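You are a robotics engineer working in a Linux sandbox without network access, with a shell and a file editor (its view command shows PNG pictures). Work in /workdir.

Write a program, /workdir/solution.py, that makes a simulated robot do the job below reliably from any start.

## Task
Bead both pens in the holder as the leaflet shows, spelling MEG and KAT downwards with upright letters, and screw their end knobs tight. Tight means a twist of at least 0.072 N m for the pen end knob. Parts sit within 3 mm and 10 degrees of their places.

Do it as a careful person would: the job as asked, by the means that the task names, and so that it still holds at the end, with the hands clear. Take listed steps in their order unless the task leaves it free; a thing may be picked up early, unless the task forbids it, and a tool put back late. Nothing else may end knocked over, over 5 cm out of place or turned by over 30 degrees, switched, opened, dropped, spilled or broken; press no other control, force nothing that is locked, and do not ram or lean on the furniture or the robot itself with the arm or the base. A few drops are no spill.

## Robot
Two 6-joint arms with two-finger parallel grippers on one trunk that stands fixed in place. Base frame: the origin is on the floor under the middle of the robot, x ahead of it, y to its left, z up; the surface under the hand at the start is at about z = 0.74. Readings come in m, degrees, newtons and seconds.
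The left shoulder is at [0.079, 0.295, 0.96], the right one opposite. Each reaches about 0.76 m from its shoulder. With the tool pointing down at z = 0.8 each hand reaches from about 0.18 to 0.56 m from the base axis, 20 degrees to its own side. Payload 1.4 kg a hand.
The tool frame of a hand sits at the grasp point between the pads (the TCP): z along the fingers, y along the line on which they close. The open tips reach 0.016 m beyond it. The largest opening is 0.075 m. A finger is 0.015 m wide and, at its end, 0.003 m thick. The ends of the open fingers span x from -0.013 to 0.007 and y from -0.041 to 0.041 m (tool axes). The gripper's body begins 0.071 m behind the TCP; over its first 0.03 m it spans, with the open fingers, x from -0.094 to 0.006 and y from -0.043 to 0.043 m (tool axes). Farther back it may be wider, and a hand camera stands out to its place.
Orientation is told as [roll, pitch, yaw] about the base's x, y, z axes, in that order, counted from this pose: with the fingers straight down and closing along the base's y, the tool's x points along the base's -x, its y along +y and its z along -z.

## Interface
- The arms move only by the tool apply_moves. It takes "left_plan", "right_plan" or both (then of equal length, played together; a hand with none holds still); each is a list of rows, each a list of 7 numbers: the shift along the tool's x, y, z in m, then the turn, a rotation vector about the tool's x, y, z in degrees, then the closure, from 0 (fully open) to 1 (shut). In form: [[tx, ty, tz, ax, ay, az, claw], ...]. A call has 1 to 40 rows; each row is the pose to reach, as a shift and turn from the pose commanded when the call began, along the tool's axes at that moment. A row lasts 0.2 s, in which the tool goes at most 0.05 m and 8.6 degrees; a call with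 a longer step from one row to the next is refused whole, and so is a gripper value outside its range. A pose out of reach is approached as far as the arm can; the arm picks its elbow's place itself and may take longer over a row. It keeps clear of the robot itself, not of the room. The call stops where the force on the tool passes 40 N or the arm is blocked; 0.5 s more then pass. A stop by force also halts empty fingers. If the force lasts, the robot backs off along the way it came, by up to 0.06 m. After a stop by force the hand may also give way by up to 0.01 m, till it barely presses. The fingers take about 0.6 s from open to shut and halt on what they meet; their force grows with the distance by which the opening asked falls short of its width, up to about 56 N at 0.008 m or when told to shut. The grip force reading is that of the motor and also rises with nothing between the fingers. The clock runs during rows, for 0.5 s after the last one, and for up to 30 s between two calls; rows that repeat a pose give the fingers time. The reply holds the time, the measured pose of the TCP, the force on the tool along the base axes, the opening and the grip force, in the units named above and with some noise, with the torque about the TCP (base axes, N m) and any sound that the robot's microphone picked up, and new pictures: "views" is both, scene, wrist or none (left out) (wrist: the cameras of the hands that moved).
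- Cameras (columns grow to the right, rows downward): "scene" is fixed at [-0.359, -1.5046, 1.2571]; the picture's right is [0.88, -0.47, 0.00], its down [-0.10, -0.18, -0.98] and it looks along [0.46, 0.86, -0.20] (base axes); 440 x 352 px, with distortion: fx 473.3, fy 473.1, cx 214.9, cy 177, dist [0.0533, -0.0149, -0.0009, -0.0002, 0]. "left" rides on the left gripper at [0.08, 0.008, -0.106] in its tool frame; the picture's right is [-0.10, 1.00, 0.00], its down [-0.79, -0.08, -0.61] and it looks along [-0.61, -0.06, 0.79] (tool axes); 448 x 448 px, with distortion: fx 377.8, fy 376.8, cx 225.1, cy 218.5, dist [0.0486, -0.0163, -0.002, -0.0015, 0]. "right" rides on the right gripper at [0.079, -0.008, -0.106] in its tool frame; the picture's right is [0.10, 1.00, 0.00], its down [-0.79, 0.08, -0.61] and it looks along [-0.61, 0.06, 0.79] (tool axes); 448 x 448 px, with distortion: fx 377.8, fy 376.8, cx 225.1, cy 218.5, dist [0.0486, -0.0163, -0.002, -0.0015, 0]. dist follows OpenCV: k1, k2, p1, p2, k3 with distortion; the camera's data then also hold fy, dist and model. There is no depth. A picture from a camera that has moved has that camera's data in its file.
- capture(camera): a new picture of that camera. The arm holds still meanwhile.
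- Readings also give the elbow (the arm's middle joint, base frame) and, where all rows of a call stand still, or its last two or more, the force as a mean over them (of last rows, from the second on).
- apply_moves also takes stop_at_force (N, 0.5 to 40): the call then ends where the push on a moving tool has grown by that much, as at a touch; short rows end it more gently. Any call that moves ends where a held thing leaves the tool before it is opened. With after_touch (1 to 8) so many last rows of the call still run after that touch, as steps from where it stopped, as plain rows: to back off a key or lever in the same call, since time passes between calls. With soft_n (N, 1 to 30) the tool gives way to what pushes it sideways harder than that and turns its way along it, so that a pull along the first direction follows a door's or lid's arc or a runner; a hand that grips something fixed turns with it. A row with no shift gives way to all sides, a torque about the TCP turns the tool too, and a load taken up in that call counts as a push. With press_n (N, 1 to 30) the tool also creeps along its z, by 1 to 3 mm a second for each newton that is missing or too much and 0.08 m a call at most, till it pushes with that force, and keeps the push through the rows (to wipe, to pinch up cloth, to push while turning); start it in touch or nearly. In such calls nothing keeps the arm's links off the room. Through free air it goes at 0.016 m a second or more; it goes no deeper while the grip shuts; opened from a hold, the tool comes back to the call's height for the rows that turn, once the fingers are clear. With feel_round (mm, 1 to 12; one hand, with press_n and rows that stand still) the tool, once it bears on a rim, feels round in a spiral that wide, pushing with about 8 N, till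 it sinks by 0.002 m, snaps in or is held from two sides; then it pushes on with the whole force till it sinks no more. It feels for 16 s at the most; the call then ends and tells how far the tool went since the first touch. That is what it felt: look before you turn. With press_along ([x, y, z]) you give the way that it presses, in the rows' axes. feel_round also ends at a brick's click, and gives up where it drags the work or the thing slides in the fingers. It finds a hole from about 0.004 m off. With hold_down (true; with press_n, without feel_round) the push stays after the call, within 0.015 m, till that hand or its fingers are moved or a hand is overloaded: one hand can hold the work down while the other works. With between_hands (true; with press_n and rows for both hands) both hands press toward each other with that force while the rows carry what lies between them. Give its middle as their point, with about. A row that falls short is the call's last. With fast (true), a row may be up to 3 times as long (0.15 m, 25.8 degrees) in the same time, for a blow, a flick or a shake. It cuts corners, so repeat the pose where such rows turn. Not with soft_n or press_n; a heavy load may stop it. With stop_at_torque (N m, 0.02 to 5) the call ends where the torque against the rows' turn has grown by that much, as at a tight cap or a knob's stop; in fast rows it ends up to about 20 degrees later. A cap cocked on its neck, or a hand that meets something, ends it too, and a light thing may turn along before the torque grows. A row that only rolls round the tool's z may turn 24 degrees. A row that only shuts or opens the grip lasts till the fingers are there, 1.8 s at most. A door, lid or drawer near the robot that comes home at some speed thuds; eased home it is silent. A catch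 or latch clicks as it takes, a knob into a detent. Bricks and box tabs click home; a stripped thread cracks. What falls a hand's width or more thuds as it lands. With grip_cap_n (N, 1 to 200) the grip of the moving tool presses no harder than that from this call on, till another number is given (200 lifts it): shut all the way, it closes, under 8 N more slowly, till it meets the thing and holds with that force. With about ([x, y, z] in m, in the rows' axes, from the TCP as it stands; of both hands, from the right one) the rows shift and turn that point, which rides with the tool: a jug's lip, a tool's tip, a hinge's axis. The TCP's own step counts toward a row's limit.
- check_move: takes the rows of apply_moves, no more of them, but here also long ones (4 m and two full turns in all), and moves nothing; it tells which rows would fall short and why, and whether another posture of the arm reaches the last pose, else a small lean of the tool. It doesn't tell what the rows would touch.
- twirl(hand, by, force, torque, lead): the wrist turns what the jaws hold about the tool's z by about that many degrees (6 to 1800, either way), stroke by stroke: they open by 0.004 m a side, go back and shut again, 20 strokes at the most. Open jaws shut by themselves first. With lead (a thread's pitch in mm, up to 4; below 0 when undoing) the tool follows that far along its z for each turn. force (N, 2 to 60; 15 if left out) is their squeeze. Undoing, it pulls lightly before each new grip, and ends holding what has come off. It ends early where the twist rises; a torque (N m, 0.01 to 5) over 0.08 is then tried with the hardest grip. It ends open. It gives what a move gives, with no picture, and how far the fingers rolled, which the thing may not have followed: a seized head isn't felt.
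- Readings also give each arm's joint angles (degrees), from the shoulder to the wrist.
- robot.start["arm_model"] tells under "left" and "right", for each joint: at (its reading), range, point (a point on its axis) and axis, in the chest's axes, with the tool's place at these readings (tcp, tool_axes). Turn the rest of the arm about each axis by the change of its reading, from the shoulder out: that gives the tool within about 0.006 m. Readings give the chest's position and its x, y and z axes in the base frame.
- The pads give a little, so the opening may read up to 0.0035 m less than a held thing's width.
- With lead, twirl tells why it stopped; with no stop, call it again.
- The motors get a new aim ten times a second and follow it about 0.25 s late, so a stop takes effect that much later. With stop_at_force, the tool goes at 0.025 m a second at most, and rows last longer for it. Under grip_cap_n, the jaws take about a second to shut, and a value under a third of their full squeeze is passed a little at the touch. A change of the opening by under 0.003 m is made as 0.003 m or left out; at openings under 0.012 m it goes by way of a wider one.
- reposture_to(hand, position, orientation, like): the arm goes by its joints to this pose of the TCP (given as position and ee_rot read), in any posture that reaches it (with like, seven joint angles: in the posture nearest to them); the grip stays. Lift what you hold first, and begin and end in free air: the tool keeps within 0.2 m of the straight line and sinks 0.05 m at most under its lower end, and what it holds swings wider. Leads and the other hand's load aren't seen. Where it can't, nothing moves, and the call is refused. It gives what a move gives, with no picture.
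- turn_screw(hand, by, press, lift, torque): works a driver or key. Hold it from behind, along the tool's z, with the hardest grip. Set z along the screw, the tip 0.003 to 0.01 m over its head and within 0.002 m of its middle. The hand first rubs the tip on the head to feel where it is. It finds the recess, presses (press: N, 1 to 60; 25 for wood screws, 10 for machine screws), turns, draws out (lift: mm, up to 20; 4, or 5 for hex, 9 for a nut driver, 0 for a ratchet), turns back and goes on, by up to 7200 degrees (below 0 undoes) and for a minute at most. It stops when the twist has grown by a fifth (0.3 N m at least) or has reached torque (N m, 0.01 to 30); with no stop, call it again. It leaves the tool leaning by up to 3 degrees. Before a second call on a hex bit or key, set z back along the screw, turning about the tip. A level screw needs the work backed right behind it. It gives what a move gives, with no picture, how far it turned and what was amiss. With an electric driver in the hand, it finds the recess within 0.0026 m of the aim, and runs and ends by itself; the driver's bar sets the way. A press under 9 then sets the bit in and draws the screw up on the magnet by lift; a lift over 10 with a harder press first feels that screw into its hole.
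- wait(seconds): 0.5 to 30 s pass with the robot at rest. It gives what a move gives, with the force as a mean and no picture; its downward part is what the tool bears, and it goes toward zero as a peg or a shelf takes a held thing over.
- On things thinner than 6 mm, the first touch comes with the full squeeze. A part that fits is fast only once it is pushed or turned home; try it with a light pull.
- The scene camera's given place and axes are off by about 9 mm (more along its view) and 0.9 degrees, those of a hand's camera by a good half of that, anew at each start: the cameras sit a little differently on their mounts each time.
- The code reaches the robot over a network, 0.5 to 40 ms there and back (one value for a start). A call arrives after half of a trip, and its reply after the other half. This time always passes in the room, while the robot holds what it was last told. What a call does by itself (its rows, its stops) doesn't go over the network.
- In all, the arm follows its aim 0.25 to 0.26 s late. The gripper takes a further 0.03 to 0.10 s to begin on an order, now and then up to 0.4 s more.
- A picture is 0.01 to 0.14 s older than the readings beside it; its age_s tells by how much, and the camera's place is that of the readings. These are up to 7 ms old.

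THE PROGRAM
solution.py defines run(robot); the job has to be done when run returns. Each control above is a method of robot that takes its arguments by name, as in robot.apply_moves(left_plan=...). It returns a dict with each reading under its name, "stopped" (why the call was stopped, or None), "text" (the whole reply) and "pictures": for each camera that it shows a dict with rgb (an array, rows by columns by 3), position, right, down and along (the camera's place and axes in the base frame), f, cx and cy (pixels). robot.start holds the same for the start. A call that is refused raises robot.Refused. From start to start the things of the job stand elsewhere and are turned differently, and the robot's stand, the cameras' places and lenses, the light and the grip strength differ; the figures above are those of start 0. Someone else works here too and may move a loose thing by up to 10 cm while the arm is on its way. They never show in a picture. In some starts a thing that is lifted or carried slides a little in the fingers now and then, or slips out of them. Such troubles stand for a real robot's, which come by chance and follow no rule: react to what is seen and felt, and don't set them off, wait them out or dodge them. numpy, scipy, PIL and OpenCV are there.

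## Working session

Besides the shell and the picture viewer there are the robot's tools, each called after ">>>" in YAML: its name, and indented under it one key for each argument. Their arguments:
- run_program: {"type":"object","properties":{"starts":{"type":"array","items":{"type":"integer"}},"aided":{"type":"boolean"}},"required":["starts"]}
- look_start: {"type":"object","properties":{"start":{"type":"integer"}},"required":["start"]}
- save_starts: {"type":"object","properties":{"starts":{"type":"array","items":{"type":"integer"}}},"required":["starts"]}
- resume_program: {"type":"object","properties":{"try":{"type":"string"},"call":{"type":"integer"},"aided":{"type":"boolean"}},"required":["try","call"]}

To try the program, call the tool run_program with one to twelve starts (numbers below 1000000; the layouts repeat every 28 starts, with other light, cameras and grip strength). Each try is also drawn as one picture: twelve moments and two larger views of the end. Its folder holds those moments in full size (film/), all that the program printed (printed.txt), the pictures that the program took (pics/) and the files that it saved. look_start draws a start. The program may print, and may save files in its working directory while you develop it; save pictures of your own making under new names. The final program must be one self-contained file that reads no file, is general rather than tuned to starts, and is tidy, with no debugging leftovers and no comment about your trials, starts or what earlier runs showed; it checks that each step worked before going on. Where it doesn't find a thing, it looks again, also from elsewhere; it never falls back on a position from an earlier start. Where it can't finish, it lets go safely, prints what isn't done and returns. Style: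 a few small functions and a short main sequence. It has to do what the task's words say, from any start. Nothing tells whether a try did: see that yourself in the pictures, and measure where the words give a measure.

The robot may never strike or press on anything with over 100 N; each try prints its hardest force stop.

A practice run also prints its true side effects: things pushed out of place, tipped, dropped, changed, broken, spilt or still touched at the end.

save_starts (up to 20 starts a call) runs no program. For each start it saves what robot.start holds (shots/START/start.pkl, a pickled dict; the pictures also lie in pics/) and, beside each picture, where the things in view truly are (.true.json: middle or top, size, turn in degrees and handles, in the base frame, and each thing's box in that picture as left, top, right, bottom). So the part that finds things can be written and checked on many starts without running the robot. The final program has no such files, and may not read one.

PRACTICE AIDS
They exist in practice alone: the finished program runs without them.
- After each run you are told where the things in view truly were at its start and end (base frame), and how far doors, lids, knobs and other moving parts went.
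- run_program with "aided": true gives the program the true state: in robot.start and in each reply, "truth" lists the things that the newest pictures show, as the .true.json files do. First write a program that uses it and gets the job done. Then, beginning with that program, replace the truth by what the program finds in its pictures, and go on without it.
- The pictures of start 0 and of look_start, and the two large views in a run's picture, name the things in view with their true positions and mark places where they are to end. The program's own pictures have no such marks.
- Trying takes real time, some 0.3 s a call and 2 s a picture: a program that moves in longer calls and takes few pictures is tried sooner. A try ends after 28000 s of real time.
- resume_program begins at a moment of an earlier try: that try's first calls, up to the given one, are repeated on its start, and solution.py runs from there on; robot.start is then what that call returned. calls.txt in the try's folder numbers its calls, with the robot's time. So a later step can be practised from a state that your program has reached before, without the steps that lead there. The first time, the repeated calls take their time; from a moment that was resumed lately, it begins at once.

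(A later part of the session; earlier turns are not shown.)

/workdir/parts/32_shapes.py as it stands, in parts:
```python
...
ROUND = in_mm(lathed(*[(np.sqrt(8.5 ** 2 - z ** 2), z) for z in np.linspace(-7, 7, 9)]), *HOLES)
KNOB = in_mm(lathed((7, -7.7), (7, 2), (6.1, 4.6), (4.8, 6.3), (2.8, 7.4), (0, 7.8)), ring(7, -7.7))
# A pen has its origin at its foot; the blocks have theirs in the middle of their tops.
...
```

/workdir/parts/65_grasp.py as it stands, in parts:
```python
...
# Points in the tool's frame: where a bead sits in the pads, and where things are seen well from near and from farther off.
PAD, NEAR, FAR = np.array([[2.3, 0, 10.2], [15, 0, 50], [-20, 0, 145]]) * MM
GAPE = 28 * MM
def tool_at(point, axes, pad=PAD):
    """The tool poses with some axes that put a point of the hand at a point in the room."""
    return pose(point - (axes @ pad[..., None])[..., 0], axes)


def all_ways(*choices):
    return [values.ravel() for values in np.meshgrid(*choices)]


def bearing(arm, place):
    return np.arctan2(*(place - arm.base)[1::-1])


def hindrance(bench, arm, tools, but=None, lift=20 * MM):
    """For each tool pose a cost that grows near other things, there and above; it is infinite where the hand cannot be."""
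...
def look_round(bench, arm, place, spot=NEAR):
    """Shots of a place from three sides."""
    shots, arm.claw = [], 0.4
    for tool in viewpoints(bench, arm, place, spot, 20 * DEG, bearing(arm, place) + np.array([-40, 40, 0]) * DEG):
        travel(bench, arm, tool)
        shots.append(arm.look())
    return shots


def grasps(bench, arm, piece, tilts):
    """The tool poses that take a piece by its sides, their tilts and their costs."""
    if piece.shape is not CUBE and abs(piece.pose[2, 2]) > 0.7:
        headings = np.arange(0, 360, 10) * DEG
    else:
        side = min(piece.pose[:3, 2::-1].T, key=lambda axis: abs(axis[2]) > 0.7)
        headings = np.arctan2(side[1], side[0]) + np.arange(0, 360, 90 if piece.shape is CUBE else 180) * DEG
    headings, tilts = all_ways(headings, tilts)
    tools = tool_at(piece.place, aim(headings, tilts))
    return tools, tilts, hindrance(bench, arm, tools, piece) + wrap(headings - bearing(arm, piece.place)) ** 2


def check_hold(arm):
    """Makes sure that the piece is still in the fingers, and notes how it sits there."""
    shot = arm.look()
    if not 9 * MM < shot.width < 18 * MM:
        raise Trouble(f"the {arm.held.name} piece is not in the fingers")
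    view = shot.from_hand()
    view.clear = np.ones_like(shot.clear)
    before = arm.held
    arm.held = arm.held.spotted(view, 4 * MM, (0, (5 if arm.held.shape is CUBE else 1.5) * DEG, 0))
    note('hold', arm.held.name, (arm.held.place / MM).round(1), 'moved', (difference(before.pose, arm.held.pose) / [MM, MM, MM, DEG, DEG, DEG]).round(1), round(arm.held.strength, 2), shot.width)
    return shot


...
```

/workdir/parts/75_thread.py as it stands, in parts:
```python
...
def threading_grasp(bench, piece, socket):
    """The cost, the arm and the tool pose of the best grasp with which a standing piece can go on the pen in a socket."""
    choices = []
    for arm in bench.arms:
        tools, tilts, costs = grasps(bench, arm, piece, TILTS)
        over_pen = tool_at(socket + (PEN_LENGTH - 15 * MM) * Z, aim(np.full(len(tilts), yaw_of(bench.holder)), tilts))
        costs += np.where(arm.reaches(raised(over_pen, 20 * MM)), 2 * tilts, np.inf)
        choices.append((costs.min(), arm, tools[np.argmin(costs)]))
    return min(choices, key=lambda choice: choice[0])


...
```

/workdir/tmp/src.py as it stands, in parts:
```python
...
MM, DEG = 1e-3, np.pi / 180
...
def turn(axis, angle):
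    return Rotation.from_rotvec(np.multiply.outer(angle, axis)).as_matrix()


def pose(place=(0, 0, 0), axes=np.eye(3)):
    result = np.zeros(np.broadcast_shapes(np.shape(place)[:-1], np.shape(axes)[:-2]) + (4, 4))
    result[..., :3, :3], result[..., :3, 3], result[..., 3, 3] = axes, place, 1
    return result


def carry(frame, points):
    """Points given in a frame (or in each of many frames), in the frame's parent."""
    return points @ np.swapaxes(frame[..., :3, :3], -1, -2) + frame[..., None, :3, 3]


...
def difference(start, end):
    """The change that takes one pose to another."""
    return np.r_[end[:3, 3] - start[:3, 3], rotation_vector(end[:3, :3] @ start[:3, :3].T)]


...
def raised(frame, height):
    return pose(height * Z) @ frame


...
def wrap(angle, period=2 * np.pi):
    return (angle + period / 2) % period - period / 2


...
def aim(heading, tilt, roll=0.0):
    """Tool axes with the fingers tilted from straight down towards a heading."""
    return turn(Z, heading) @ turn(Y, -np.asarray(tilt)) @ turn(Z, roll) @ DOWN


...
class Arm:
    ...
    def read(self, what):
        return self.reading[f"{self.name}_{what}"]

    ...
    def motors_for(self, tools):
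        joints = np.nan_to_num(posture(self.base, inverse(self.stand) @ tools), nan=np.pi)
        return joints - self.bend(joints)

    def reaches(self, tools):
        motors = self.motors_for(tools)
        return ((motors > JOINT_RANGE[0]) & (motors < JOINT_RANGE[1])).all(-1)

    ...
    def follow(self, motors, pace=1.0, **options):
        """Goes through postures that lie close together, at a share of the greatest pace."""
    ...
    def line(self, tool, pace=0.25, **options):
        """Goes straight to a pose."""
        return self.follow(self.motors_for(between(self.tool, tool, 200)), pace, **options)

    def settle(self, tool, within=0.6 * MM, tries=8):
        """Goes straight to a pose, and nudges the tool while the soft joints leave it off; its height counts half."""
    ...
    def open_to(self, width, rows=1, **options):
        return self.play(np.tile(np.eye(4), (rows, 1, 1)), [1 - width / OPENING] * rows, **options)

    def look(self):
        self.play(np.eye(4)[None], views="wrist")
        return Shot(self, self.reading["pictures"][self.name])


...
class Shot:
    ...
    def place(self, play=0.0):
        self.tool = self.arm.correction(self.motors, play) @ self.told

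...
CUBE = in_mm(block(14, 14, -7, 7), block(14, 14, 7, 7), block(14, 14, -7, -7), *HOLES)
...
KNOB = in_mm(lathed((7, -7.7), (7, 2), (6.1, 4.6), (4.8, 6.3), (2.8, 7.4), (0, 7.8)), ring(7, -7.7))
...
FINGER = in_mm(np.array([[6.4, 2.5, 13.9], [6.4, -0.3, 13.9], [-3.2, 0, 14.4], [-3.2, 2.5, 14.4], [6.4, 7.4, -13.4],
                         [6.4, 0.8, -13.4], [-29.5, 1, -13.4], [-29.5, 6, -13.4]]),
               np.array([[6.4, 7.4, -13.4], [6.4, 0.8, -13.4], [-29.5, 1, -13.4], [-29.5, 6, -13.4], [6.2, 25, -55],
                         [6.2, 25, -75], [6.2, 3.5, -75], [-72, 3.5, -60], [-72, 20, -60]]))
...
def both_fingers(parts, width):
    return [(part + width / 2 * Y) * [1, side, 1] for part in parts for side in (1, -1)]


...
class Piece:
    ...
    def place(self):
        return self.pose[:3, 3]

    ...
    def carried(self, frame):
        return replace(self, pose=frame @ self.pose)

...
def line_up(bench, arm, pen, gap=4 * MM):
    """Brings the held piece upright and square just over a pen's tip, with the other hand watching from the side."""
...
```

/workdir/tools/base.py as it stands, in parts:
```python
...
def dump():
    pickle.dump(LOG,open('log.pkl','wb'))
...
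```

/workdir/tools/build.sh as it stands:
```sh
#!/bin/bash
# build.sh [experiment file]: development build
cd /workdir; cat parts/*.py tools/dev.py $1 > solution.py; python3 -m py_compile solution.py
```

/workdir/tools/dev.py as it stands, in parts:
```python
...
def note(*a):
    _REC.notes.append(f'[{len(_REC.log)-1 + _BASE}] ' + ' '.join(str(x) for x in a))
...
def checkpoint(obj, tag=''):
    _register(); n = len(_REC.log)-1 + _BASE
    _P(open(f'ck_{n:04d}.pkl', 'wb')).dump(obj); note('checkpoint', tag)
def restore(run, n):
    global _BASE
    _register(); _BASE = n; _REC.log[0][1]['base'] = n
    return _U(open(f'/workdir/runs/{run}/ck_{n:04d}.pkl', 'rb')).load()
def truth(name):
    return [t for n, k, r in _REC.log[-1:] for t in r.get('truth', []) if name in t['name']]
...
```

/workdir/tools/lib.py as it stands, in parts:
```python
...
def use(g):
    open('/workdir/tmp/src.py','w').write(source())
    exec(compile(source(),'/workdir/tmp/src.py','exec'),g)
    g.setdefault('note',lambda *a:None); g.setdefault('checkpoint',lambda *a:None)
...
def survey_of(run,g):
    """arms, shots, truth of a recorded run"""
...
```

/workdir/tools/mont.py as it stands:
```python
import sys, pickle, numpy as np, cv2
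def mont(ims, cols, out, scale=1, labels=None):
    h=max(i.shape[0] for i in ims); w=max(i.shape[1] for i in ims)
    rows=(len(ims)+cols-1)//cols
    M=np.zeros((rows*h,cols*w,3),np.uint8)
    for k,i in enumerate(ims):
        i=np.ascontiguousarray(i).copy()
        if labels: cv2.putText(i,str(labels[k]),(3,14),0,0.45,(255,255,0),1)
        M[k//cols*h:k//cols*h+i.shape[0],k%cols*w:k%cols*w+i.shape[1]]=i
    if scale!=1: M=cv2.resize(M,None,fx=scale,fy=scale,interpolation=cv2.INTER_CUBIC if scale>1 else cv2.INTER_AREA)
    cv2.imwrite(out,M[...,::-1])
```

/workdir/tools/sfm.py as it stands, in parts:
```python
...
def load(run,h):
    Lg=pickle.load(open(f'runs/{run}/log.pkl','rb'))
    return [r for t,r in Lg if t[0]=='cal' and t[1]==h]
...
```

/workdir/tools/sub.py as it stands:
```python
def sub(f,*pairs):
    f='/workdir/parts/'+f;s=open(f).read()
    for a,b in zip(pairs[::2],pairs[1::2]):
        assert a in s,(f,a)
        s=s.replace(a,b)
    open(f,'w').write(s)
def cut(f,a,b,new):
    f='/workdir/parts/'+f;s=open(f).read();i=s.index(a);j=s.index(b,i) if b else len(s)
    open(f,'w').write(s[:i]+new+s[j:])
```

View /workdir/tmp/a.png

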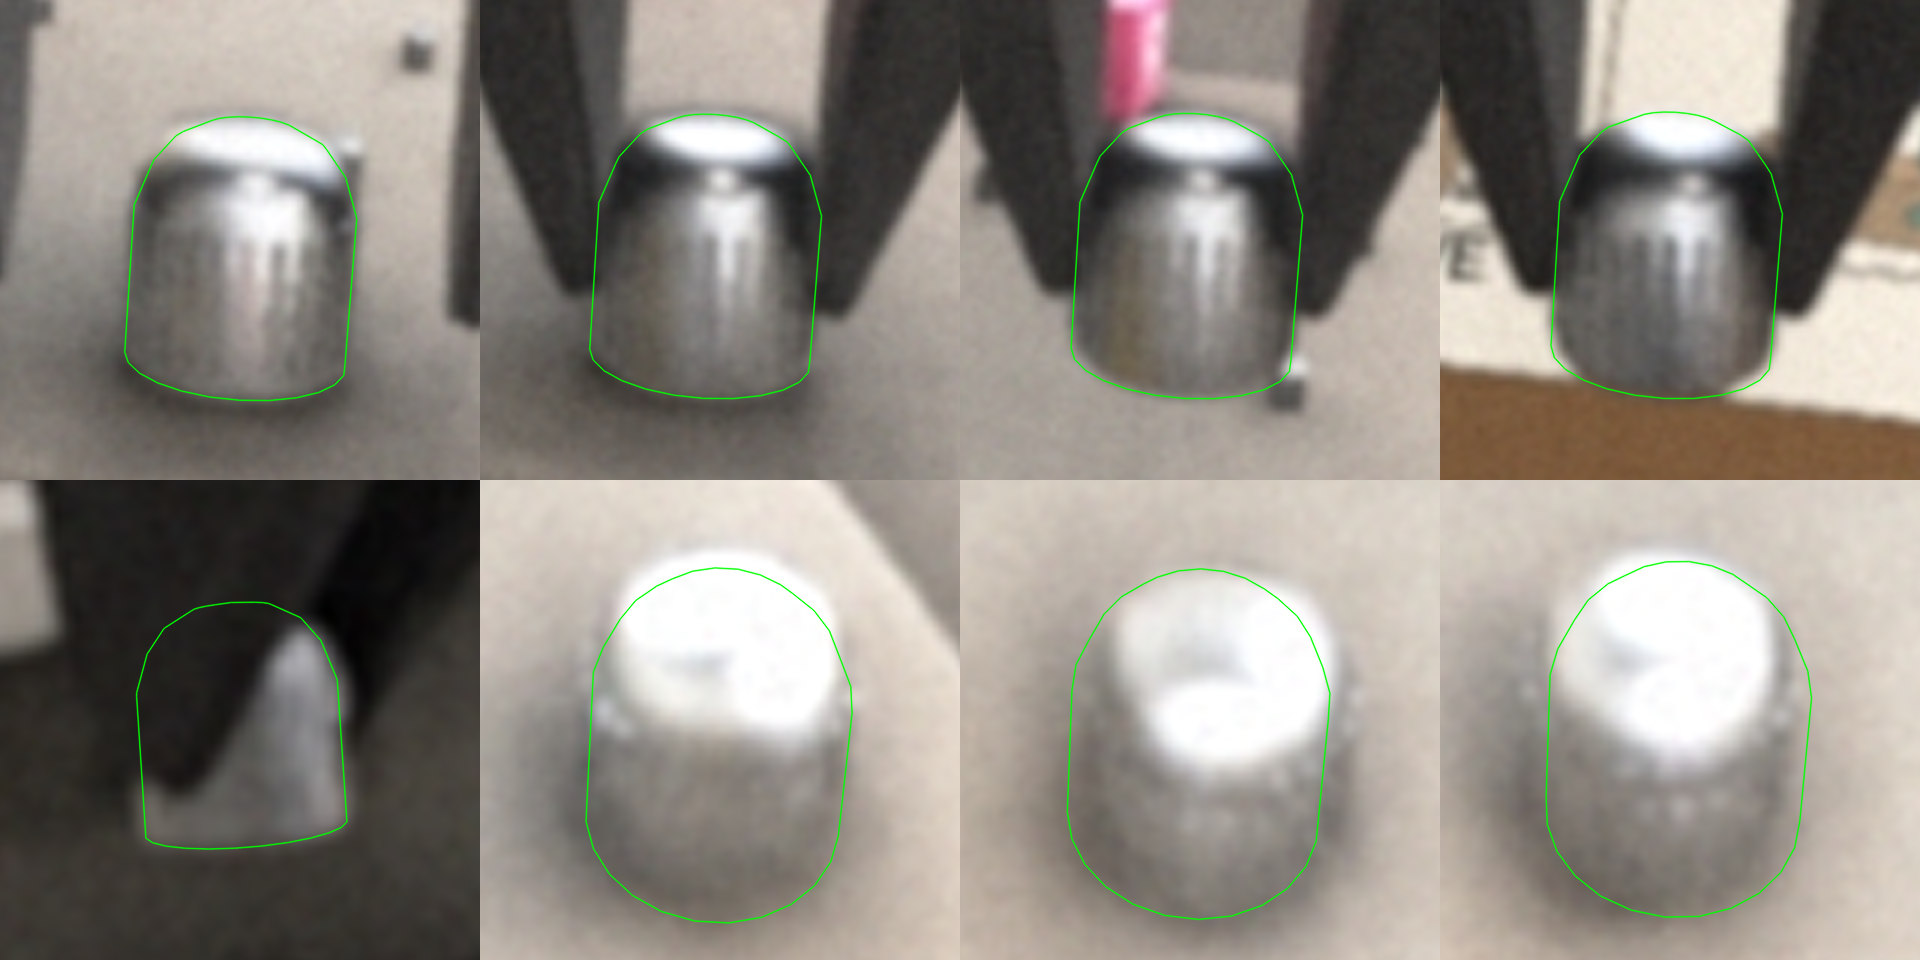

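```bash
cd /workdir/tools; python3 - <<'EOF'
from sub import *
sub('32_shapes.py','(6.1, 4.6), (4.8, 6.3), (2.8, 7.4), (0, 7.8))','(6.4, 4.6), (5.2, 6.4), (3, 7.5), (0, 7.8))')
sub('65_grasp.py','spot, 20 * DEG, bearing','spot, 35 * DEG, bearing')
EOF
cd ..; cat > tools/e9.py <<'EOF'
def experiment(robot):
    bench,S=restore('019_start55',171)
    a=bench.right;pen=bench.pens['teal']
    on=line_up(bench,a,pen)
    checkpoint((bench,on),'lined')
    for d in (0,2,4,6,8):
        st=a.line(raised(on,-d*MM))
        note('down',d,(difference(on,a.tool)[:3]/MM).round(1),a.read('force'),a.read('moment'),st,a.reading['text'].count('sound'),truth('knob')[-1:])
        if a.read('force')[2]>6: break
    bench.left.look();a.look()
    checkpoint((bench,on),'contact')
    axis=a.held.carried(a.tool).place;base=raised(a.tool,-.001)
    def at(phi): return pose(axis)@pose(axes=turn(Z,phi))@pose(-axis)@base
    def swing(p0,p1,**o): return a.follow(a.motors_for(at(np.linspace(p0,p1,200)*DEG)),**o)
    note(a.reaches(at(np.arange(-40,110,10)*DEG)))
    a.open_to(.022);swing(0,80)
    for k in range(4):
        a.settle(at(80*DEG));a.open_to(0,grip_cap_n=15);note('shut',a.read('grip_width'),a.read('grasp_force'),a.read('moment'))
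        for p0 in (80,55,30,5):
            st=swing(p0,p0-25);note(' turn',p0-25,(difference(at((p0-25)*DEG),a.tool)/[MM,MM,MM,DEG,DEG,DEG]).round(1),a.read('force'),a.read('moment'),st)
        a.look();note(truth('knob')[-1:],truth('teal pen'))
        a.open_to(.022);swing(-20,80)
    checkpoint((bench,on,axis,base),'strokes')
EOF
tools/build.sh tools/e9.py
```

```text
(no output)
```

>>> resume_program:
  try: "019_start55"
  call: 171
  aided: true

```text
start 55: the program ran to its end; ended at 279 s after 72 calls; force stops 0; side effects: none; picture: runs/020_start55/film.png
truly, at the start (base frame, m): pink pen middle [0.515, 0.157, 0.823], turned -108.0 degrees; white round bead middle [0.567, 0.06, 0.747], turned -146.0 degrees; green letter bead middle [0.355, -0.295, 0.747], turned -132.0 degrees; yellow letter bead middle [0.387, -0.197, 0.747], turned 137.0 degrees; red letter bead middle [0.427, 0.03, 0.747], turned -63.0 degrees; white round bead middle [0.638, -0.191, 0.747], turned -88.0 degrees; teal pen middle [0.45, 0.181, 0.823], turned -108.0 degrees; black round bead middle [0.388, 0.043, 0.747], turned 13.0 degrees; blue letter bead middle [0.31, -0.137, 0.747], turned -61.0 degrees; purple letter bead middle [0.627, -0.027, 0.747], turned 167.0 degrees; orange letter bead middle [0.644, -0.326, 0.747], turned 63.0 degrees; black round bead middle [0.576, -0.079, 0.747], turned -62.0 degrees; pen end knob middle [0.478, -0.161, 0.756], turned 76.0 degrees; pen end knob middle [0.468, -0.244, 0.756], turned 90.0 degrees; pen rack middle [0.482, 0.168, 0.76], turned -108.0 degrees; teal round bead middle [0.507, -0.168, 0.755], turned 90.0 degrees
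truly, at the end (base frame, m): pink pen middle [0.506, 0.04, 0.823], turned -90.0 degrees; white round bead middle [0.567, 0.06, 0.747], turned -146.0 degrees; green letter bead middle [0.355, -0.295, 0.747], turned -132.0 degrees; yellow letter bead middle [0.387, -0.197, 0.747], turned 137.0 degrees; red letter bead middle [0.427, 0.03, 0.747], turned -63.0 degrees; white round bead middle [0.638, -0.191, 0.747], turned -88.0 degrees; teal pen middle [0.505, -0.04, 0.823], turned -92.0 degrees; black round bead middle [0.388, 0.043, 0.747], turned 13.0 degrees; blue letter bead middle [0.31, -0.137, 0.747], turned -61.0 degrees; purple letter bead middle [0.627, -0.027, 0.747], turned 167.0 degrees; orange letter bead middle [0.644, -0.326, 0.747], turned 63.0 degrees; black round bead middle [0.576, -0.079, 0.747], turned -62.0 degrees; pen end knob middle [0.478, -0.161, 0.756], turned 76.0 degrees; pen end knob middle [0.505, -0.04, 0.905], turned 52.0 degrees; teal round bead middle [0.507, -0.168, 0.755], turned 90.0 degrees; bead peg board middle [0.525, -0.187, 0.746], turned -90.0 degrees
real 138 s; pictures 13
```

```bash
cd /workdir && grep -v "travel" runs/020_start55/notes.txt | sed "s/'name': //g; s/'size': [^]]*\], //g" | cut -c1-330
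```

```text
[174] hold knob [ 2.9  0.4 10.3] moved [ 0.2  0.3  0.2 -0.   0.6  0. ] 0.84 0.0126
[175]   right rod [-0.7  2.2 -2.1] 1.14 piece [0. 0. 0.] 0.84
[175]   left rod [ 1.4  1.5 -0.6] 0.73 piece [1.5 1.4 2.1] 1.23
[175]  way [ -1.    2.3 -12.2] misfit [0.3]
[175] checkpoint sighted
[185] hold knob [ 2.8  0.4 10.2] moved [-0.1 -0.1 -0.1  0.   1.   0. ] 0.78 0.0126
[186]   right rod [-0.5  1.3 -2. ] 1.02 piece [0. 0. 0.] 0.78
[186]   left rod [ 1.4  1.3 -1.2] 0.7 piece [1.4 1.2 1.6] 1.38
[186]  way [ 1.2 -0.5 -3.7] misfit [0.4]
[186] checkpoint sighted
[192] hold knob [ 2.9  0.3 10.3] moved [ 0.1 -0.   0.  -0.  -0.1  0. ] 0.76 0.0126
[193]   right rod [-0.5  0.9 -2.4] 1.06 piece [0. 0. 0.] 0.76
[193]   left rod [ 0.9  1.5 -1.4] 0.65 piece [1.3 1.2 2. ] 1.29
[193]  way [ 0.1 -0.6 -3.8] misfit [0.6]
[193] checkpoint sighted
[193] checkpoint lined
[194] down 0 [-1.1 -0.8 -1.1] [3.2, 2.8, -0.1] [0.0, -0.03, -0.01] None 0 [{'pen end knob', 'centre': [0.504, -0.04, 0.906], 'yaw': 77.0, 'tilt': 1, 'foot_top_z': [0.898, 0.914]}]
[195] down 2 [-0.  -0.9 -1.5] [-7.3, -4.8, -1.8] [0.01, -0.06, -0.04] None 0 [{'pen end knob', 'centre': [0.504, -0.04, 0.907], 'yaw': 77.0, 'tilt': 1, 'foot_top_z': [0.899, 0.915]}]
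[196] down 4 [ 0.   0.1 -2.1] [4.7, 3.4, 3.1] [-0.06, 0.16, 0.01] None 0 [{'pen end knob', 'centre': [0.505, -0.04, 0.906], 'yaw': 76.0, 'tilt': 0, 'foot_top_z': [0.898, 0.913]}]
[197] down 6 [ 3.7  0.1 -4. ] [-6.6, -3.6, 3.6] [-0.13, -0.03, -0.02] None 0 [{'pen end knob', 'centre': [0.509, -0.039, 0.906], 'yaw': 75.0, 'tilt': 1, 'foot_top_z': [0.898, 0.914]}]
[198] down 8 [ 3.8  0.7 -4.2] [-0.9, 0.4, 7.8] [-0.09, 0.14, 0.05] None 0 [{'pen end knob', 'centre': [0.509, -0.039, 0.906], 'yaw': 74.0, 'tilt': 2, 'foot_top_z': [0.898, 0.914]}]
[200] checkpoint contact
[200] [ True  True  True  True  True  True  True  True  True  True  True  True  True  True  True]
[206] shut 0.0133 13.1 [-0.02, 0.01, -0.03]
[207]  turn 55 [-0.3  1.  -0.3  0.4 -0.2  0.2] [2.1, 0.8, 1.5] [-0.02, 0.08, 0.08] None
[208]  turn 30 [ 1.2 -0.9 -0.7  0.3  0.1  0.1] [3.9, 1.4, 1.5] [0.0, 0.04, 0.08] None
[209]  turn 5 [-1.6  0.5  0.1 -0.3 -0.3  0.1] [1.0, -0.5, 0.6] [0.07, 0.03, 0.14] None
[210]  turn -20 [-0.1 -0.4  0.  -0.2  0.3 -0.1] [-4.4, -3.9, -0.8] [0.08, -0.05, 0.06] None
[211] [{'pen end knob', 'centre': [0.505, -0.039, 0.907], 'yaw': -25.0, 'tilt': 0, 'foot_top_z': [0.899, 0.914]}] [{'teal pen', 'centre': [0.505, -0.04, 0.825], 'yaw': -96.0, 'tilt': 0, 'foot_top_z': [0.747, 0.902]}]
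[216] shut 0.0133 13.2 [-0.03, 0.01, -0.04]
[217]  turn 55 [-0.1  0.5 -0.6  0.3  0.3  0.5] [3.9, 1.0, 0.5] [-0.07, 0.03, 0.08] None
[218]  turn 30 [-0.8 -0.  -0.1 -0.1  0.1  0.1] [5.9, 2.6, 0.3] [0.04, -0.03, 0.08] None
[219]  turn 5 [-0.9 -0.4 -1.2 -0.1  0.   0. ] [-4.8, -2.9, -1.2] [0.05, 0.03, 0.04] None
[220]  turn -20 [-0.9  0.1 -0.4 -0.3  0.1 -0.1] [-1.3, -0.2, 0.3] [0.09, 0.02, 0.05] None
[221] [{'pen end knob', 'centre': [0.506, -0.039, 0.906], 'yaw': -120.0, 'tilt': 0, 'foot_top_z': [0.898, 0.913]}] [{'teal pen', 'centre': [0.505, -0.04, 0.824], 'yaw': -96.0, 'tilt': 0, 'foot_top_z': [0.746, 0.901]}]
[226] shut 0.0133 12.5 [-0.02, 0.04, -0.06]
[227]  turn 55 [-0.7  0.9  0.1  0.4 -0.1  0.3] [-1.2, -0.4, -0.4] [-0.01, 0.03, 0.08] None
[228]  turn 30 [ 0.1  0.2 -0.3 -0.1  0.1 -0.1] [-6.9, -3.6, 0.0] [0.06, -0.09, 0.11] None
[229]  turn 5 [-0.9 -0.3 -0.1 -0.1  0.2  0.3] [-4.6, -3.5, 0.2] [0.02, -0.05, 0.07] None
[230]  turn -20 [ 0.3 -0.4 -0.3 -0.1  0.  -0.2] [-7.2, -6.2, 0.8] [0.06, 0.04, 0.08] None
[231] [{'pen end knob', 'centre': [0.506, -0.04, 0.905], 'yaw': 145.0, 'tilt': 0, 'foot_top_z': [0.897, 0.913]}] [{'teal pen', 'centre': [0.505, -0.04, 0.823], 'yaw': -95.0, 'tilt': 1, 'foot_top_z': [0.746, 0.901]}]
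[236] shut 0.0129 12.4 [-0.04, 0.04, -0.01]
[237]  turn 55 [-0.2  0.5 -0.8  0.3  0.   0.7] [-2.7, -1.5, 0.1] [0.01, -0.06, 0.08] None
[238]  turn 30 [ 0.6 -0.6 -0.2 -0.2  0.3  0. ] [0.7, 0.7, 0.1] [0.03, -0.02, 0.08] None
[239]  turn 5 [-1.1 -1.1 -0.2  0.1 -0.1 -0.2] [-2.1, -2.9, -0.2] [0.03, 0.02, 0.08] None
[240]  turn -20 [ 0.   0.4 -0.2 -0.3  0.3 -0. ] [-6.1, -5.2, 0.3] [0.09, 0.04, 0.06] None
[241] [{'pen end knob', 'centre': [0.506, -0.039, 0.906], 'yaw': 48.0, 'tilt': 0, 'foot_top_z': [0.898, 0.914]}] [{'teal pen', 'centre': [0.505, -0.04, 0.824], 'yaw': -96.0, 'tilt': 0, 'foot_top_z': [0.747, 0.902]}]
[243] checkpoint strokes
```

```bash
cd /workdir; cat > tools/e10.py <<'EOF'
def experiment(robot):
    bench,on,axis,base=restore('020_start55',243)
    a=bench.right;pen=bench.pens['teal'];axis=axis.copy()
    def at(phi): return pose(axis)@pose(axes=turn(Z,phi))@pose(-axis)@base
    def swing(p0,p1,**o): return a.follow(a.motors_for(at(np.linspace(p0,p1,200)*DEG)),**o)
    base=raised(base,-.001)
    for k in range(16):
        a.settle(at(80*DEG),within=MM);a.open_to(0,grip_cap_n=15);M=[]
        for p0 in (80,30):
            st=swing(p0,p0-50);M.append((a.read('moment')[2],round(difference(at((p0-50)*DEG),a.tool)[5]/DEG,1),st))
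            if 'sound' in a.reading['text'] or 'hear' in a.reading['text']: note(a.reading['text'][-300:])
        a.look();K=truth('knob')[-1];P=truth('teal pen')[0];note(k,M,K['yaw'],K['foot_top_z'],P['yaw'],P['foot_top_z'])
        a.open_to(.022);swing(-20,80);base=raised(base,-.0002)
        checkpoint((bench,on,axis,base),'strokes')
EOF
tools/build.sh tools/e10.py
```

```text
(no output)
```

>>> resume_program:
  try: "020_start55"
  call: 243
  aided: true

```text
start 55: the program ran to its end; ended at 472 s after 119 calls; force stops 0; side effects: none; picture: runs/021_start55/film.png
truly, at the start (base frame, m): pink pen middle [0.515, 0.157, 0.823], turned -108.0 degrees; white round bead middle [0.567, 0.06, 0.747], turned -146.0 degrees; green letter bead middle [0.355, -0.295, 0.747], turned -132.0 degrees; yellow letter bead middle [0.387, -0.197, 0.747], turned 137.0 degrees; red letter bead middle [0.427, 0.03, 0.747], turned -63.0 degrees; white round bead middle [0.638, -0.191, 0.747], turned -88.0 degrees; teal pen middle [0.45, 0.181, 0.823], turned -108.0 degrees; black round bead middle [0.388, 0.043, 0.747], turned 13.0 degrees; blue letter bead middle [0.31, -0.137, 0.747], turned -61.0 degrees; purple letter bead middle [0.627, -0.027, 0.747], turned 167.0 degrees; orange letter bead middle [0.644, -0.326, 0.747], turned 63.0 degrees; black round bead middle [0.576, -0.079, 0.747], turned -62.0 degrees; pen end knob middle [0.478, -0.161, 0.756], turned 76.0 degrees; pen end knob middle [0.468, -0.244, 0.756], turned 90.0 degrees; pen rack middle [0.482, 0.168, 0.76], turned -108.0 degrees; teal round bead middle [0.507, -0.168, 0.755], turned 90.0 degrees
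truly, at the end (base frame, m): pink pen middle [0.506, 0.04, 0.823], turned -90.0 degrees; white round bead middle [0.567, 0.06, 0.747], turned -146.0 degrees; green letter bead middle [0.355, -0.295, 0.747], turned -132.0 degrees; yellow letter bead middle [0.387, -0.197, 0.747], turned 137.0 degrees; red letter bead middle [0.427, 0.03, 0.747], turned -63.0 degrees; white round bead middle [0.638, -0.191, 0.747], turned -88.0 degrees; teal pen middle [0.505, -0.04, 0.823], turned -93.0 degrees; black round bead middle [0.388, 0.043, 0.747], turned 13.0 degrees; blue letter bead middle [0.31, -0.137, 0.747], turned -61.0 degrees; purple letter bead middle [0.627, -0.027, 0.747], turned 167.0 degrees; orange letter bead middle [0.644, -0.326, 0.747], turned 63.0 degrees; black round bead middle [0.576, -0.079, 0.747], turned -62.0 degrees; pen end knob middle [0.478, -0.161, 0.756], turned 76.0 degrees; pen end knob middle [0.505, -0.04, 0.902], turned -20.0 degrees; teal round bead middle [0.507, -0.168, 0.755], turned 90.0 degrees; bead peg board middle [0.525, -0.187, 0.746], turned -90.0 degrees
real 283 s; pictures 16
```

```bash
cd /workdir && grep -v "travel\|checkp" runs/021_start55/notes.txt | cut -c1-330; grep checkp runs/021_start55/notes.txt | tail -1
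```

```text
[249] 0 [(0.06, np.float64(0.4), None), (0.04, np.float64(-0.0), None)] -48.0 [0.899, 0.914] -96.0 [0.748, 0.902]
[256] 1 [(0.07, np.float64(0.3), None), (0.12, np.float64(0.2), None)] -141.0 [0.899, 0.914] -96.0 [0.748, 0.903]
[265] 2 [(0.11, np.float64(0.2), None), (0.12, np.float64(0.0), None)] 125.0 [0.898, 0.913] -96.0 [0.747, 0.902]
[272] 3 [(0.08, np.float64(0.5), None), (0.07, np.float64(0.3), None)] 30.0 [0.897, 0.913] -96.0 [0.747, 0.902]
[279] 4 [(0.12, np.float64(0.3), None), (0.11, np.float64(0.0), None)] -66.0 [0.898, 0.914] -96.0 [0.748, 0.903]
[286] 5 [(0.08, np.float64(0.5), None), (0.08, np.float64(-0.1), None)] -161.0 [0.896, 0.912] -96.0 [0.746, 0.901]
[293] 6 [(0.05, np.float64(0.3), None), (0.07, np.float64(0.1), None)] 104.0 [0.897, 0.912] -96.0 [0.747, 0.902]
[300] 7 [(0.09, np.float64(0.2), None), (0.08, np.float64(0.2), None)] 9.0 [0.897, 0.913] -96.0 [0.748, 0.902]
[308] 8 [(0.12, np.float64(0.5), None), (0.04, np.float64(0.1), None)] -86.0 [0.897, 0.913] -96.0 [0.747, 0.902]
[315] 9 [(0.11, np.float64(0.1), None), (0.1, np.float64(0.2), None)] -180.0 [0.896, 0.912] -96.0 [0.747, 0.902]
[322] 10 [(0.06, np.float64(0.0), None), (0.08, np.float64(0.3), None)] 88.0 [0.896, 0.911] -96.0 [0.747, 0.902]
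[331] 11 [(0.04, np.float64(0.2), None), (0.05, np.float64(-0.0), None)] -7.0 [0.897, 0.913] -96.0 [0.748, 0.903]
[338] 12 [(0.05, np.float64(0.4), None), (0.06, np.float64(0.0), None)] -99.0 [0.895, 0.911] -96.0 [0.746, 0.901]
[345] 13 [(0.09, np.float64(0.2), None), (0.04, np.float64(0.1), None)] 165.0 [0.897, 0.913] -96.0 [0.749, 0.904]
[353] 14 [(0.1, np.float64(0.1), None), (0.05, np.float64(0.5), None)] 72.0 [0.895, 0.911] -96.0 [0.747, 0.902]
[360] 15 [(0.01, np.float64(0.4), None), (0.05, np.float64(-0.1), None)] -23.0 [0.895, 0.911] -96.0 [0.747, 0.902]
[362] checkpoint strokes
```

```bash
cd /workdir; sed -i "s/restore('020_start55',243)/restore('021_start55',362)/; s/range(16)/range(5)/; s/for p0 in (80,30):/for p0 in (80,55,30,5):/; s/p0-50/p0-25/g; s/round(difference(at((p0-25)\*DEG),a.tool)\[5\]\/DEG,1)/round(float(difference(at((p0-25)*DEG),a.tool)[5]\/DEG),1)/" tools/e10.py; tools/build.sh tools/e10.py
```

```text
(no output)
```

>>> resume_program:
  try: "021_start55"
  call: 362
  aided: true

```text
start 55: the program ran to its end; ended at 538 s after 48 calls; force stops 0; side effects: none; picture: runs/022_start55/film.png
truly, at the start (base frame, m): pink pen middle [0.515, 0.157, 0.823], turned -108.0 degrees; white round bead middle [0.567, 0.06, 0.747], turned -146.0 degrees; green letter bead middle [0.355, -0.295, 0.747], turned -132.0 degrees; yellow letter bead middle [0.387, -0.197, 0.747], turned 137.0 degrees; red letter bead middle [0.427, 0.03, 0.747], turned -63.0 degrees; white round bead middle [0.638, -0.191, 0.747], turned -88.0 degrees; teal pen middle [0.45, 0.181, 0.823], turned -108.0 degrees; black round bead middle [0.388, 0.043, 0.747], turned 13.0 degrees; blue letter bead middle [0.31, -0.137, 0.747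], turned -61.0 degrees; purple letter bead middle [0.627, -0.027, 0.747], turned 167.0 degrees; orange letter bead middle [0.644, -0.326, 0.747], turned 63.0 degrees; black round bead middle [0.576, -0.079, 0.747], turned -62.0 degrees; pen end knob middle [0.478, -0.161, 0.756], turned 76.0 degrees; pen end knob middle [0.468, -0.244, 0.756], turned 90.0 degrees; pen rack middle [0.482, 0.168, 0.76], turned -108.0 degrees; teal round bead middle [0.507, -0.168, 0.755], turned 90.0 degrees
truly, at the end (base frame, m): pink pen middle [0.506, 0.04, 0.823], turned -90.0 degrees; white round bead middle [0.567, 0.06, 0.747], turned -146.0 degrees; green letter bead middle [0.355, -0.295, 0.747], turned -132.0 degrees; yellow letter bead middle [0.387, -0.197, 0.747], turned 137.0 degrees; red letter bead middle [0.427, 0.03, 0.747], turned -63.0 degrees; white round bead middle [0.638, -0.191, 0.747], turned -88.0 degrees; teal pen middle [0.505, -0.04, 0.823], turned -95.0 degrees; black round bead middle [0.388, 0.043, 0.747], turned 13.0 degrees; blue letter bead middle [0.31, -0.137, 0.747], turned -61.0 degrees; purple letter bead middle [0.627, -0.027, 0.747], turned 167.0 degrees; orange letter bead middle [0.644, -0.326, 0.747], turned 63.0 degrees; black round bead middle [0.576, -0.079, 0.747], turned -62.0 degrees; pen end knob middle [0.478, -0.161, 0.756], turned 76.0 degrees; pen end knob middle [0.505, -0.04, 0.902], turned 73.0 degrees; teal round bead middle [0.507, -0.168, 0.755], turned 90.0 degrees; bead peg board middle [0.525, -0.187, 0.746], turned -90.0 degrees
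real 94 s; pictures 5
```

```bash
cd /workdir && grep -v "travel" runs/022_start55/notes.txt | cut -c1-330
```

```text
[369] 0 [(0.03, 0.3, None), (0.08, 0.2, None), (0.03, 0.2, None), (0.07, -0.3, None)] -120.0 [0.895, 0.911] -96.0 [0.747, 0.902]
[371] checkpoint strokes
[378] 1 [(0.08, 0.3, None), (0.1, 0.3, None), (0.08, -0.1, None), (0.11, 0.1, None)] 145.0 [0.894, 0.91] -94.0 [0.746, 0.901]
[380] checkpoint strokes
[390] 2 [(0.07, 0.0, None), (0.1, -0.0, None), (0.18, 0.7, None), (0.16, 0.1, None)] 66.0 [0.894, 0.91] -101.0 [0.746, 0.901]
[392] checkpoint strokes
[399] 3 [(0.13, 0.5, None), (0.22, 0.3, None), (0.09, -0.3, None), (0.11, 0.3, None)] 67.0 [0.894, 0.909] -100.0 [0.746, 0.901]
[401] checkpoint strokes
[408] 4 [(0.13, 0.8, None), (0.16, -0.2, None), (0.11, 0.1, None), (0.14, 0.0, None)] 67.0 [0.894, 0.909] -101.0 [0.746, 0.901]
[410] checkpoint strokes
```

```bash
cd /workdir; cat > tools/e11.py <<'EOF'
def experiment(robot):
    bench,on,axis,base=restore('022_start55',410)
    a=bench.right;pen=bench.pens['teal'];axis=axis.copy()
    def at(phi): return pose(axis)@pose(axes=turn(Z,phi))@pose(-axis)@base
    def swing(p0,p1,**o): return a.follow(a.motors_for(at(np.linspace(p0,p1,200)*DEG)),**o)
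    for cap in (0,20,28,36,200):
        a.settle(at(70*DEG),within=MM)
        if cap: a.open_to(0,grip_cap_n=cap)
        M=[];w=(a.read('grip_width'),a.read('grasp_force'))
        for p0 in range(70,-10,-10):
            st=swing(p0,p0-10);M.append(a.read('moment')[2])
            if st or len(a.reading['text'])>900: note(st,a.reading['text'][-300:])
        a.look();K=truth('knob')[-1];P=truth('teal pen')[0];note(cap,w,M,round(np.mean(M[2:]),3),K['yaw'],K['foot_top_z'],P['yaw'],P['foot_top_z'])
        a.open_to(.022);swing(-10,70);a.look();K=truth('knob')[-1];P=truth('teal pen')[0];note('   free',K['yaw'],P['yaw'])
        checkpoint((bench,on,axis,base),'strokes')
EOF
tools/build.sh tools/e11.py
```

```text
(no output)
```

>>> resume_program:
  try: "022_start55"
  call: 410
  aided: true

```text
start 55: the program ran to its end; ended at 612 s after 70 calls; force stops 0; side effects: pen teal knob is still touched; picture: runs/023_start55/film.png
truly, at the start (base frame, m): pink pen middle [0.515, 0.157, 0.823], turned -108.0 degrees; white round bead middle [0.567, 0.06, 0.747], turned -146.0 degrees; green letter bead middle [0.355, -0.295, 0.747], turned -132.0 degrees; yellow letter bead middle [0.387, -0.197, 0.747], turned 137.0 degrees; red letter bead middle [0.427, 0.03, 0.747], turned -63.0 degrees; white round bead middle [0.638, -0.191, 0.747], turned -88.0 degrees; teal pen middle [0.45, 0.181, 0.823], turned -108.0 degrees; black round bead middle [0.388, 0.043, 0.747], turned 13.0 degrees; blue letter bead middle [0.31, -0.137, 0.747], turned -61.0 degrees; purple letter bead middle [0.627, -0.027, 0.747], turned 167.0 degrees; orange letter bead middle [0.644, -0.326, 0.747], turned 63.0 degrees; black round bead middle [0.576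, -0.079, 0.747], turned -62.0 degrees; pen end knob middle [0.478, -0.161, 0.756], turned 76.0 degrees; pen end knob middle [0.468, -0.244, 0.756], turned 90.0 degrees; pen rack middle [0.482, 0.168, 0.76], turned -108.0 degrees; teal round bead middle [0.507, -0.168, 0.755], turned 90.0 degrees
truly, at the end (base frame, m): pink pen middle [0.506, 0.04, 0.823], turned -90.0 degrees; white round bead middle [0.567, 0.06, 0.747], turned -146.0 degrees; green letter bead middle [0.355, -0.295, 0.747], turned -132.0 degrees; yellow letter bead middle [0.387, -0.197, 0.747], turned 137.0 degrees; red letter bead middle [0.427, 0.03, 0.747], turned -63.0 degrees; white round bead middle [0.638, -0.191, 0.747], turned -88.0 degrees; teal pen middle [0.505, -0.04, 0.823], turned -86.0 degrees; black round bead middle [0.388, 0.043, 0.747], turned 13.0 degrees; blue letter bead middle [0.31, -0.137, 0.747], turned -61.0 degrees; purple letter bead middle [0.627, -0.027, 0.747], turned 167.0 degrees; orange letter bead middle [0.644, -0.326, 0.747], turned 63.0 degrees; black round bead middle [0.576, -0.079, 0.747], turned -62.0 degrees; pen end knob middle [0.478, -0.161, 0.756], turned 76.0 degrees; pen end knob middle [0.505, -0.04, 0.902], turned 82.0 degrees; teal round bead middle [0.507, -0.168, 0.755], turned 90.0 degrees; bead peg board middle [0.525, -0.187, 0.746], turned -90.0 degrees
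real 118 s; pictures 10
```

```bash
cd /workdir && grep -v "travel\|checkp" runs/023_start55/notes.txt | cut -c1-330
```

```text
[421] 0 (0.0224, 0.1) [0.01, 0.05, 0.11, 0.08, 0.0, 0.1, 0.06, 0.05] 0.067 73.0 [0.894, 0.909] -95.0 [0.746, 0.901]
[424]    free 73.0 -95.0
[435] 20 (0.0133, 15.6) [0.17, 0.11, 0.14, 0.17, 0.17, 0.1, 0.19, 0.24] 0.168 65.0 [0.895, 0.91] -102.0 [0.747, 0.902]
[438]    free 77.0 -91.0
[449] 28 (0.0129, 25.6) [0.16, 0.07, 0.18, 0.16, 0.22, 0.12, 0.12, 0.2] 0.167 65.0 [0.894, 0.909] -103.0 [0.746, 0.901]
[452]    free 83.0 -85.0
[463] 36 (0.0129, 33.5) [0.04, 0.1, 0.16, 0.22, 0.26, 0.15, 0.1, 0.16] 0.175 63.0 [0.894, 0.91] -104.0 [0.746, 0.901]
[466]    free 76.0 -92.0
[477] 200 (0.0129, 50.8) [0.17, 0.18, 0.24, 0.23, 0.3, 0.25, 0.21, 0.14] 0.228 59.0 [0.894, 0.91] -109.0 [0.746, 0.901]
[480]    free 82.0 -86.0
```

```bash
cd /workdir
cd tools; python3 - <<'EOF'
from sub import *
sub('65_grasp.py','[[2.3, 0, 10.2],','[[2.2, 0, 9.9],')
cut('65_grasp.py','def grasps','def check_hold','''def over_floor(tools, floor):
    """Tool poses, raised where an open fingertip would be under a height."""
    tips = carry(tools, np.vstack(both_fingers(FINGER[:1], GAPE)))[..., 2].min(-1)
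    return pose(np.maximum(floor - tips, 0)[:, None] * Z) @ tools


def grasps(bench, arm, piece, tilts, rolls=(0,)):
    """The tool poses that take a piece by its sides, with their tilts, their rolls and their costs."""
    if any(rolls) or (piece.shape is not CUBE and abs(piece.pose[2, 2]) > 0.7):
        headings = np.arange(0, 360, 10) * DEG
    else:
        side = min(piece.pose[:3, 2::-1].T, key=lambda axis: abs(axis[2]) > 0.7)
        headings = np.arctan2(side[1], side[0]) + np.arange(0, 360, 90 if piece.shape is CUBE else 180) * DEG
    headings, tilts, rolls = all_ways(headings, tilts, rolls)
    tools = over_floor(tool_at(piece.place, aim(headings, tilts, rolls)), piece.place[2] - 7 * MM)
    return tools, tilts, rolls, hindrance(bench, arm, tools, piece) + wrap(headings - bearing(arm, piece.place)) ** 2


''')
sub('75_thread.py','tools, tilts, costs = grasps','tools, tilts, _, costs = grasps')
EOF
cat > t42.py <<'EOF'
from lib import *
use(globals())
def true_things(s):
    T={}
    for f in glob.glob(f'/workdir/shots/{s}/pics/*.true.json'):
        for t in json.load(open(f))['things']: T[t['name'],tuple(t['centre'])]=t
    for run in glob.glob(f'/workdir/runs/01[01]_start{s}'):
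        for t in survey_of(os.path.basename(run),globals())[2]:
            if not any(k[0]==t['name'] and np.linalg.norm(np.subtract(k[1],t['centre']))<.01 for k in T): T[t['name'],tuple(t['centre'])]=t
    return list(T.values())
ALL={s:true_things(s) for s in range(28)}
pickle.dump(ALL,open('/workdir/tmp/truths.pkl','wb'))
for s,T in ALL.items(): print(s,len(T),[(t['name'][:6],t['centre'][:2],t['yaw']) for t in T if 'holder' in t['name'] or 'rack' in t['name'] or 'board' in t['name']])
print(sorted({t['name'] for T in ALL.values() for t in T}))
for t in ALL[9]: print(t['name'],t['centre'],t['yaw'])
EOF
python3 t42.py
```

```text
0 23 [('pen ra', [0.481, 0.261], -96.0), ('bead p', [0.56, -0.105], -90.0)]
1 21 [('pen ra', [0.492, 0.212], -92.0), ('bead p', [0.523, -0.139], -87.0)]
2 16 [('pen ra', [0.499, 0.24], -78.0)]
3 22 [('pen ra', [0.435, 0.293], -77.0), ('bead p', [0.51, -0.105], -90.0)]
4 20 [('pen ra', [0.456, 0.206], -118.0), ('bead p', [0.49, -0.187], -86.0)]
5 22 [('pen ra', [0.41, 0.219], -78.0), ('bead p', [0.483, -0.156], -85.0)]
6 20 [('pen ra', [0.417, 0.193], -113.0), ('bead p', [0.51, -0.205], -90.0)]
7 21 [('pen ra', [0.613, 0.219], -86.0), ('bead p', [0.521, -0.032], -89.0)]
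8 23 [('pen ra', [0.55, 0.252], -120.0), ('bead p', [0.526, -0.147], -91.0)]
9 21 [('pen ra', [0.255, 0.546], -24.0), ('bead p', [0.506, 0.216], -45.0)]
10 20 [('pen ra', [0.438, 0.204], -80.0), ('bead p', [0.603, -0.125], -88.0)]
11 21 [('pen ra', [0.532, 0.345], -97.0), ('bead p', [0.56, -0.055], -90.0)]
12 21 [('bead p', [0.543, -0.139], -89.0), ('pen ra', [0.614, 0.182], -81.0)]
13 22 [('pen ra', [0.465, 0.247], -73.0), ('bead p', [0.515, -0.148], -90.0)]
14 22 [('pen ra', [0.387, 0.275], -67.0), ('bead p', [0.49, -0.093], -83.0)]
15 22 [('pen ra', [0.446, 0.3], -63.0), ('bead p', [0.51, -0.055], -90.0)]
16 22 [('pen ra', [0.46, 0.303], -90.0), ('bead p', [0.51, -0.055], -90.0)]
17 22 [('pen ra', [0.426, 0.231], -56.0), ('bead p', [0.498, -0.137], -80.0)]
18 22 [('pen ra', [0.58, 0.288], -79.0), ('bead p', [0.51, -0.105], -90.0)]
19 20 [('pen ra', [0.48, 0.202], -62.0), ('bead p', [0.51, -0.205], -90.0)]
20 20 [('pen ra', [0.422, 0.183], -92.0), ('bead p', [0.51, -0.205], -90.0)]
21 16 [('pen ra', [0.514, 0.257], -73.0)]
22 22 [('pen ra', [0.446, 0.219], -122.0), ('bead p', [0.51, -0.155], -90.0)]
23 16 [('bead p', [0.51, -0.205], -90.0)]
24 23 [('pen ra', [0.532, 0.242], -104.0), ('bead p', [0.51, -0.155], -90.0)]
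25 21 [('pen ra', [0.558, 0.362], -60.0), ('bead p', [0.544, -0.047], -93.0)]
26 21 [('pen ra', [0.442, 0.228], -76.0), ('bead p', [0.534, -0.096], -86.0)]
27 16 [('pen ra', [0.482, 0.168], -108.0)]
['bead peg board', 'beige leather cuff', 'black leather cuff', 'black round bead', 'blue letter bead', 'brown leather cuff', 'cuff rest', 'green letter bead', 'orange letter bead', 'pen end knob', 'pen leaflet', 'pen rack', 'pink letter bead', 'pink pen', 'purple letter bead', 'red letter bead', 'teal pen', 'teal round bead', 'white round bead', 'yellow letter bead']
pink pen [0.269, 0.578, 0.823] -24.0
white round bead [0.372, 0.18, 0.747] 119.0
green letter bead [0.498, 0.071, 0.747] 116.0
yellow letter bead [0.605, 0.173, 0.747] -159.0
red letter bead [0.599, 0.288, 0.747] 150.0
white round bead [0.64, 0.267, 0.747] -142.0
teal pen [0.239, 0.516, 0.823] -24.0
black round bead [0.508, 0.251, 0.755] 37.0
blue letter bead [0.324, 0.199, 0.747] 9.0
purple letter bead [0.551, 0.397, 0.747] -135.0
orange letter bead [0.448, 0.126, 0.747] -27.0
black round bead [0.446, 0.346, 0.747] -62.0
pen end knob [0.425, 0.216, 0.756] 135.0
pen end knob [0.482, 0.139, 0.756] -104.0
pen rack [0.255, 0.546, 0.76] -24.0
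teal round bead [0.479, 0.216, 0.755] 135.0
bead peg board [0.506, 0.216, 0.746] -45.0
pink letter bead [0.559, 0.243, 0.755] -45.0
black leather cuff [0.642, 0.107, 0.759] 45.0
beige leather cuff [0.672, 0.078, 0.759] 45.0
brown leather cuff [0.701, 0.048, 0.759] 45.0
```

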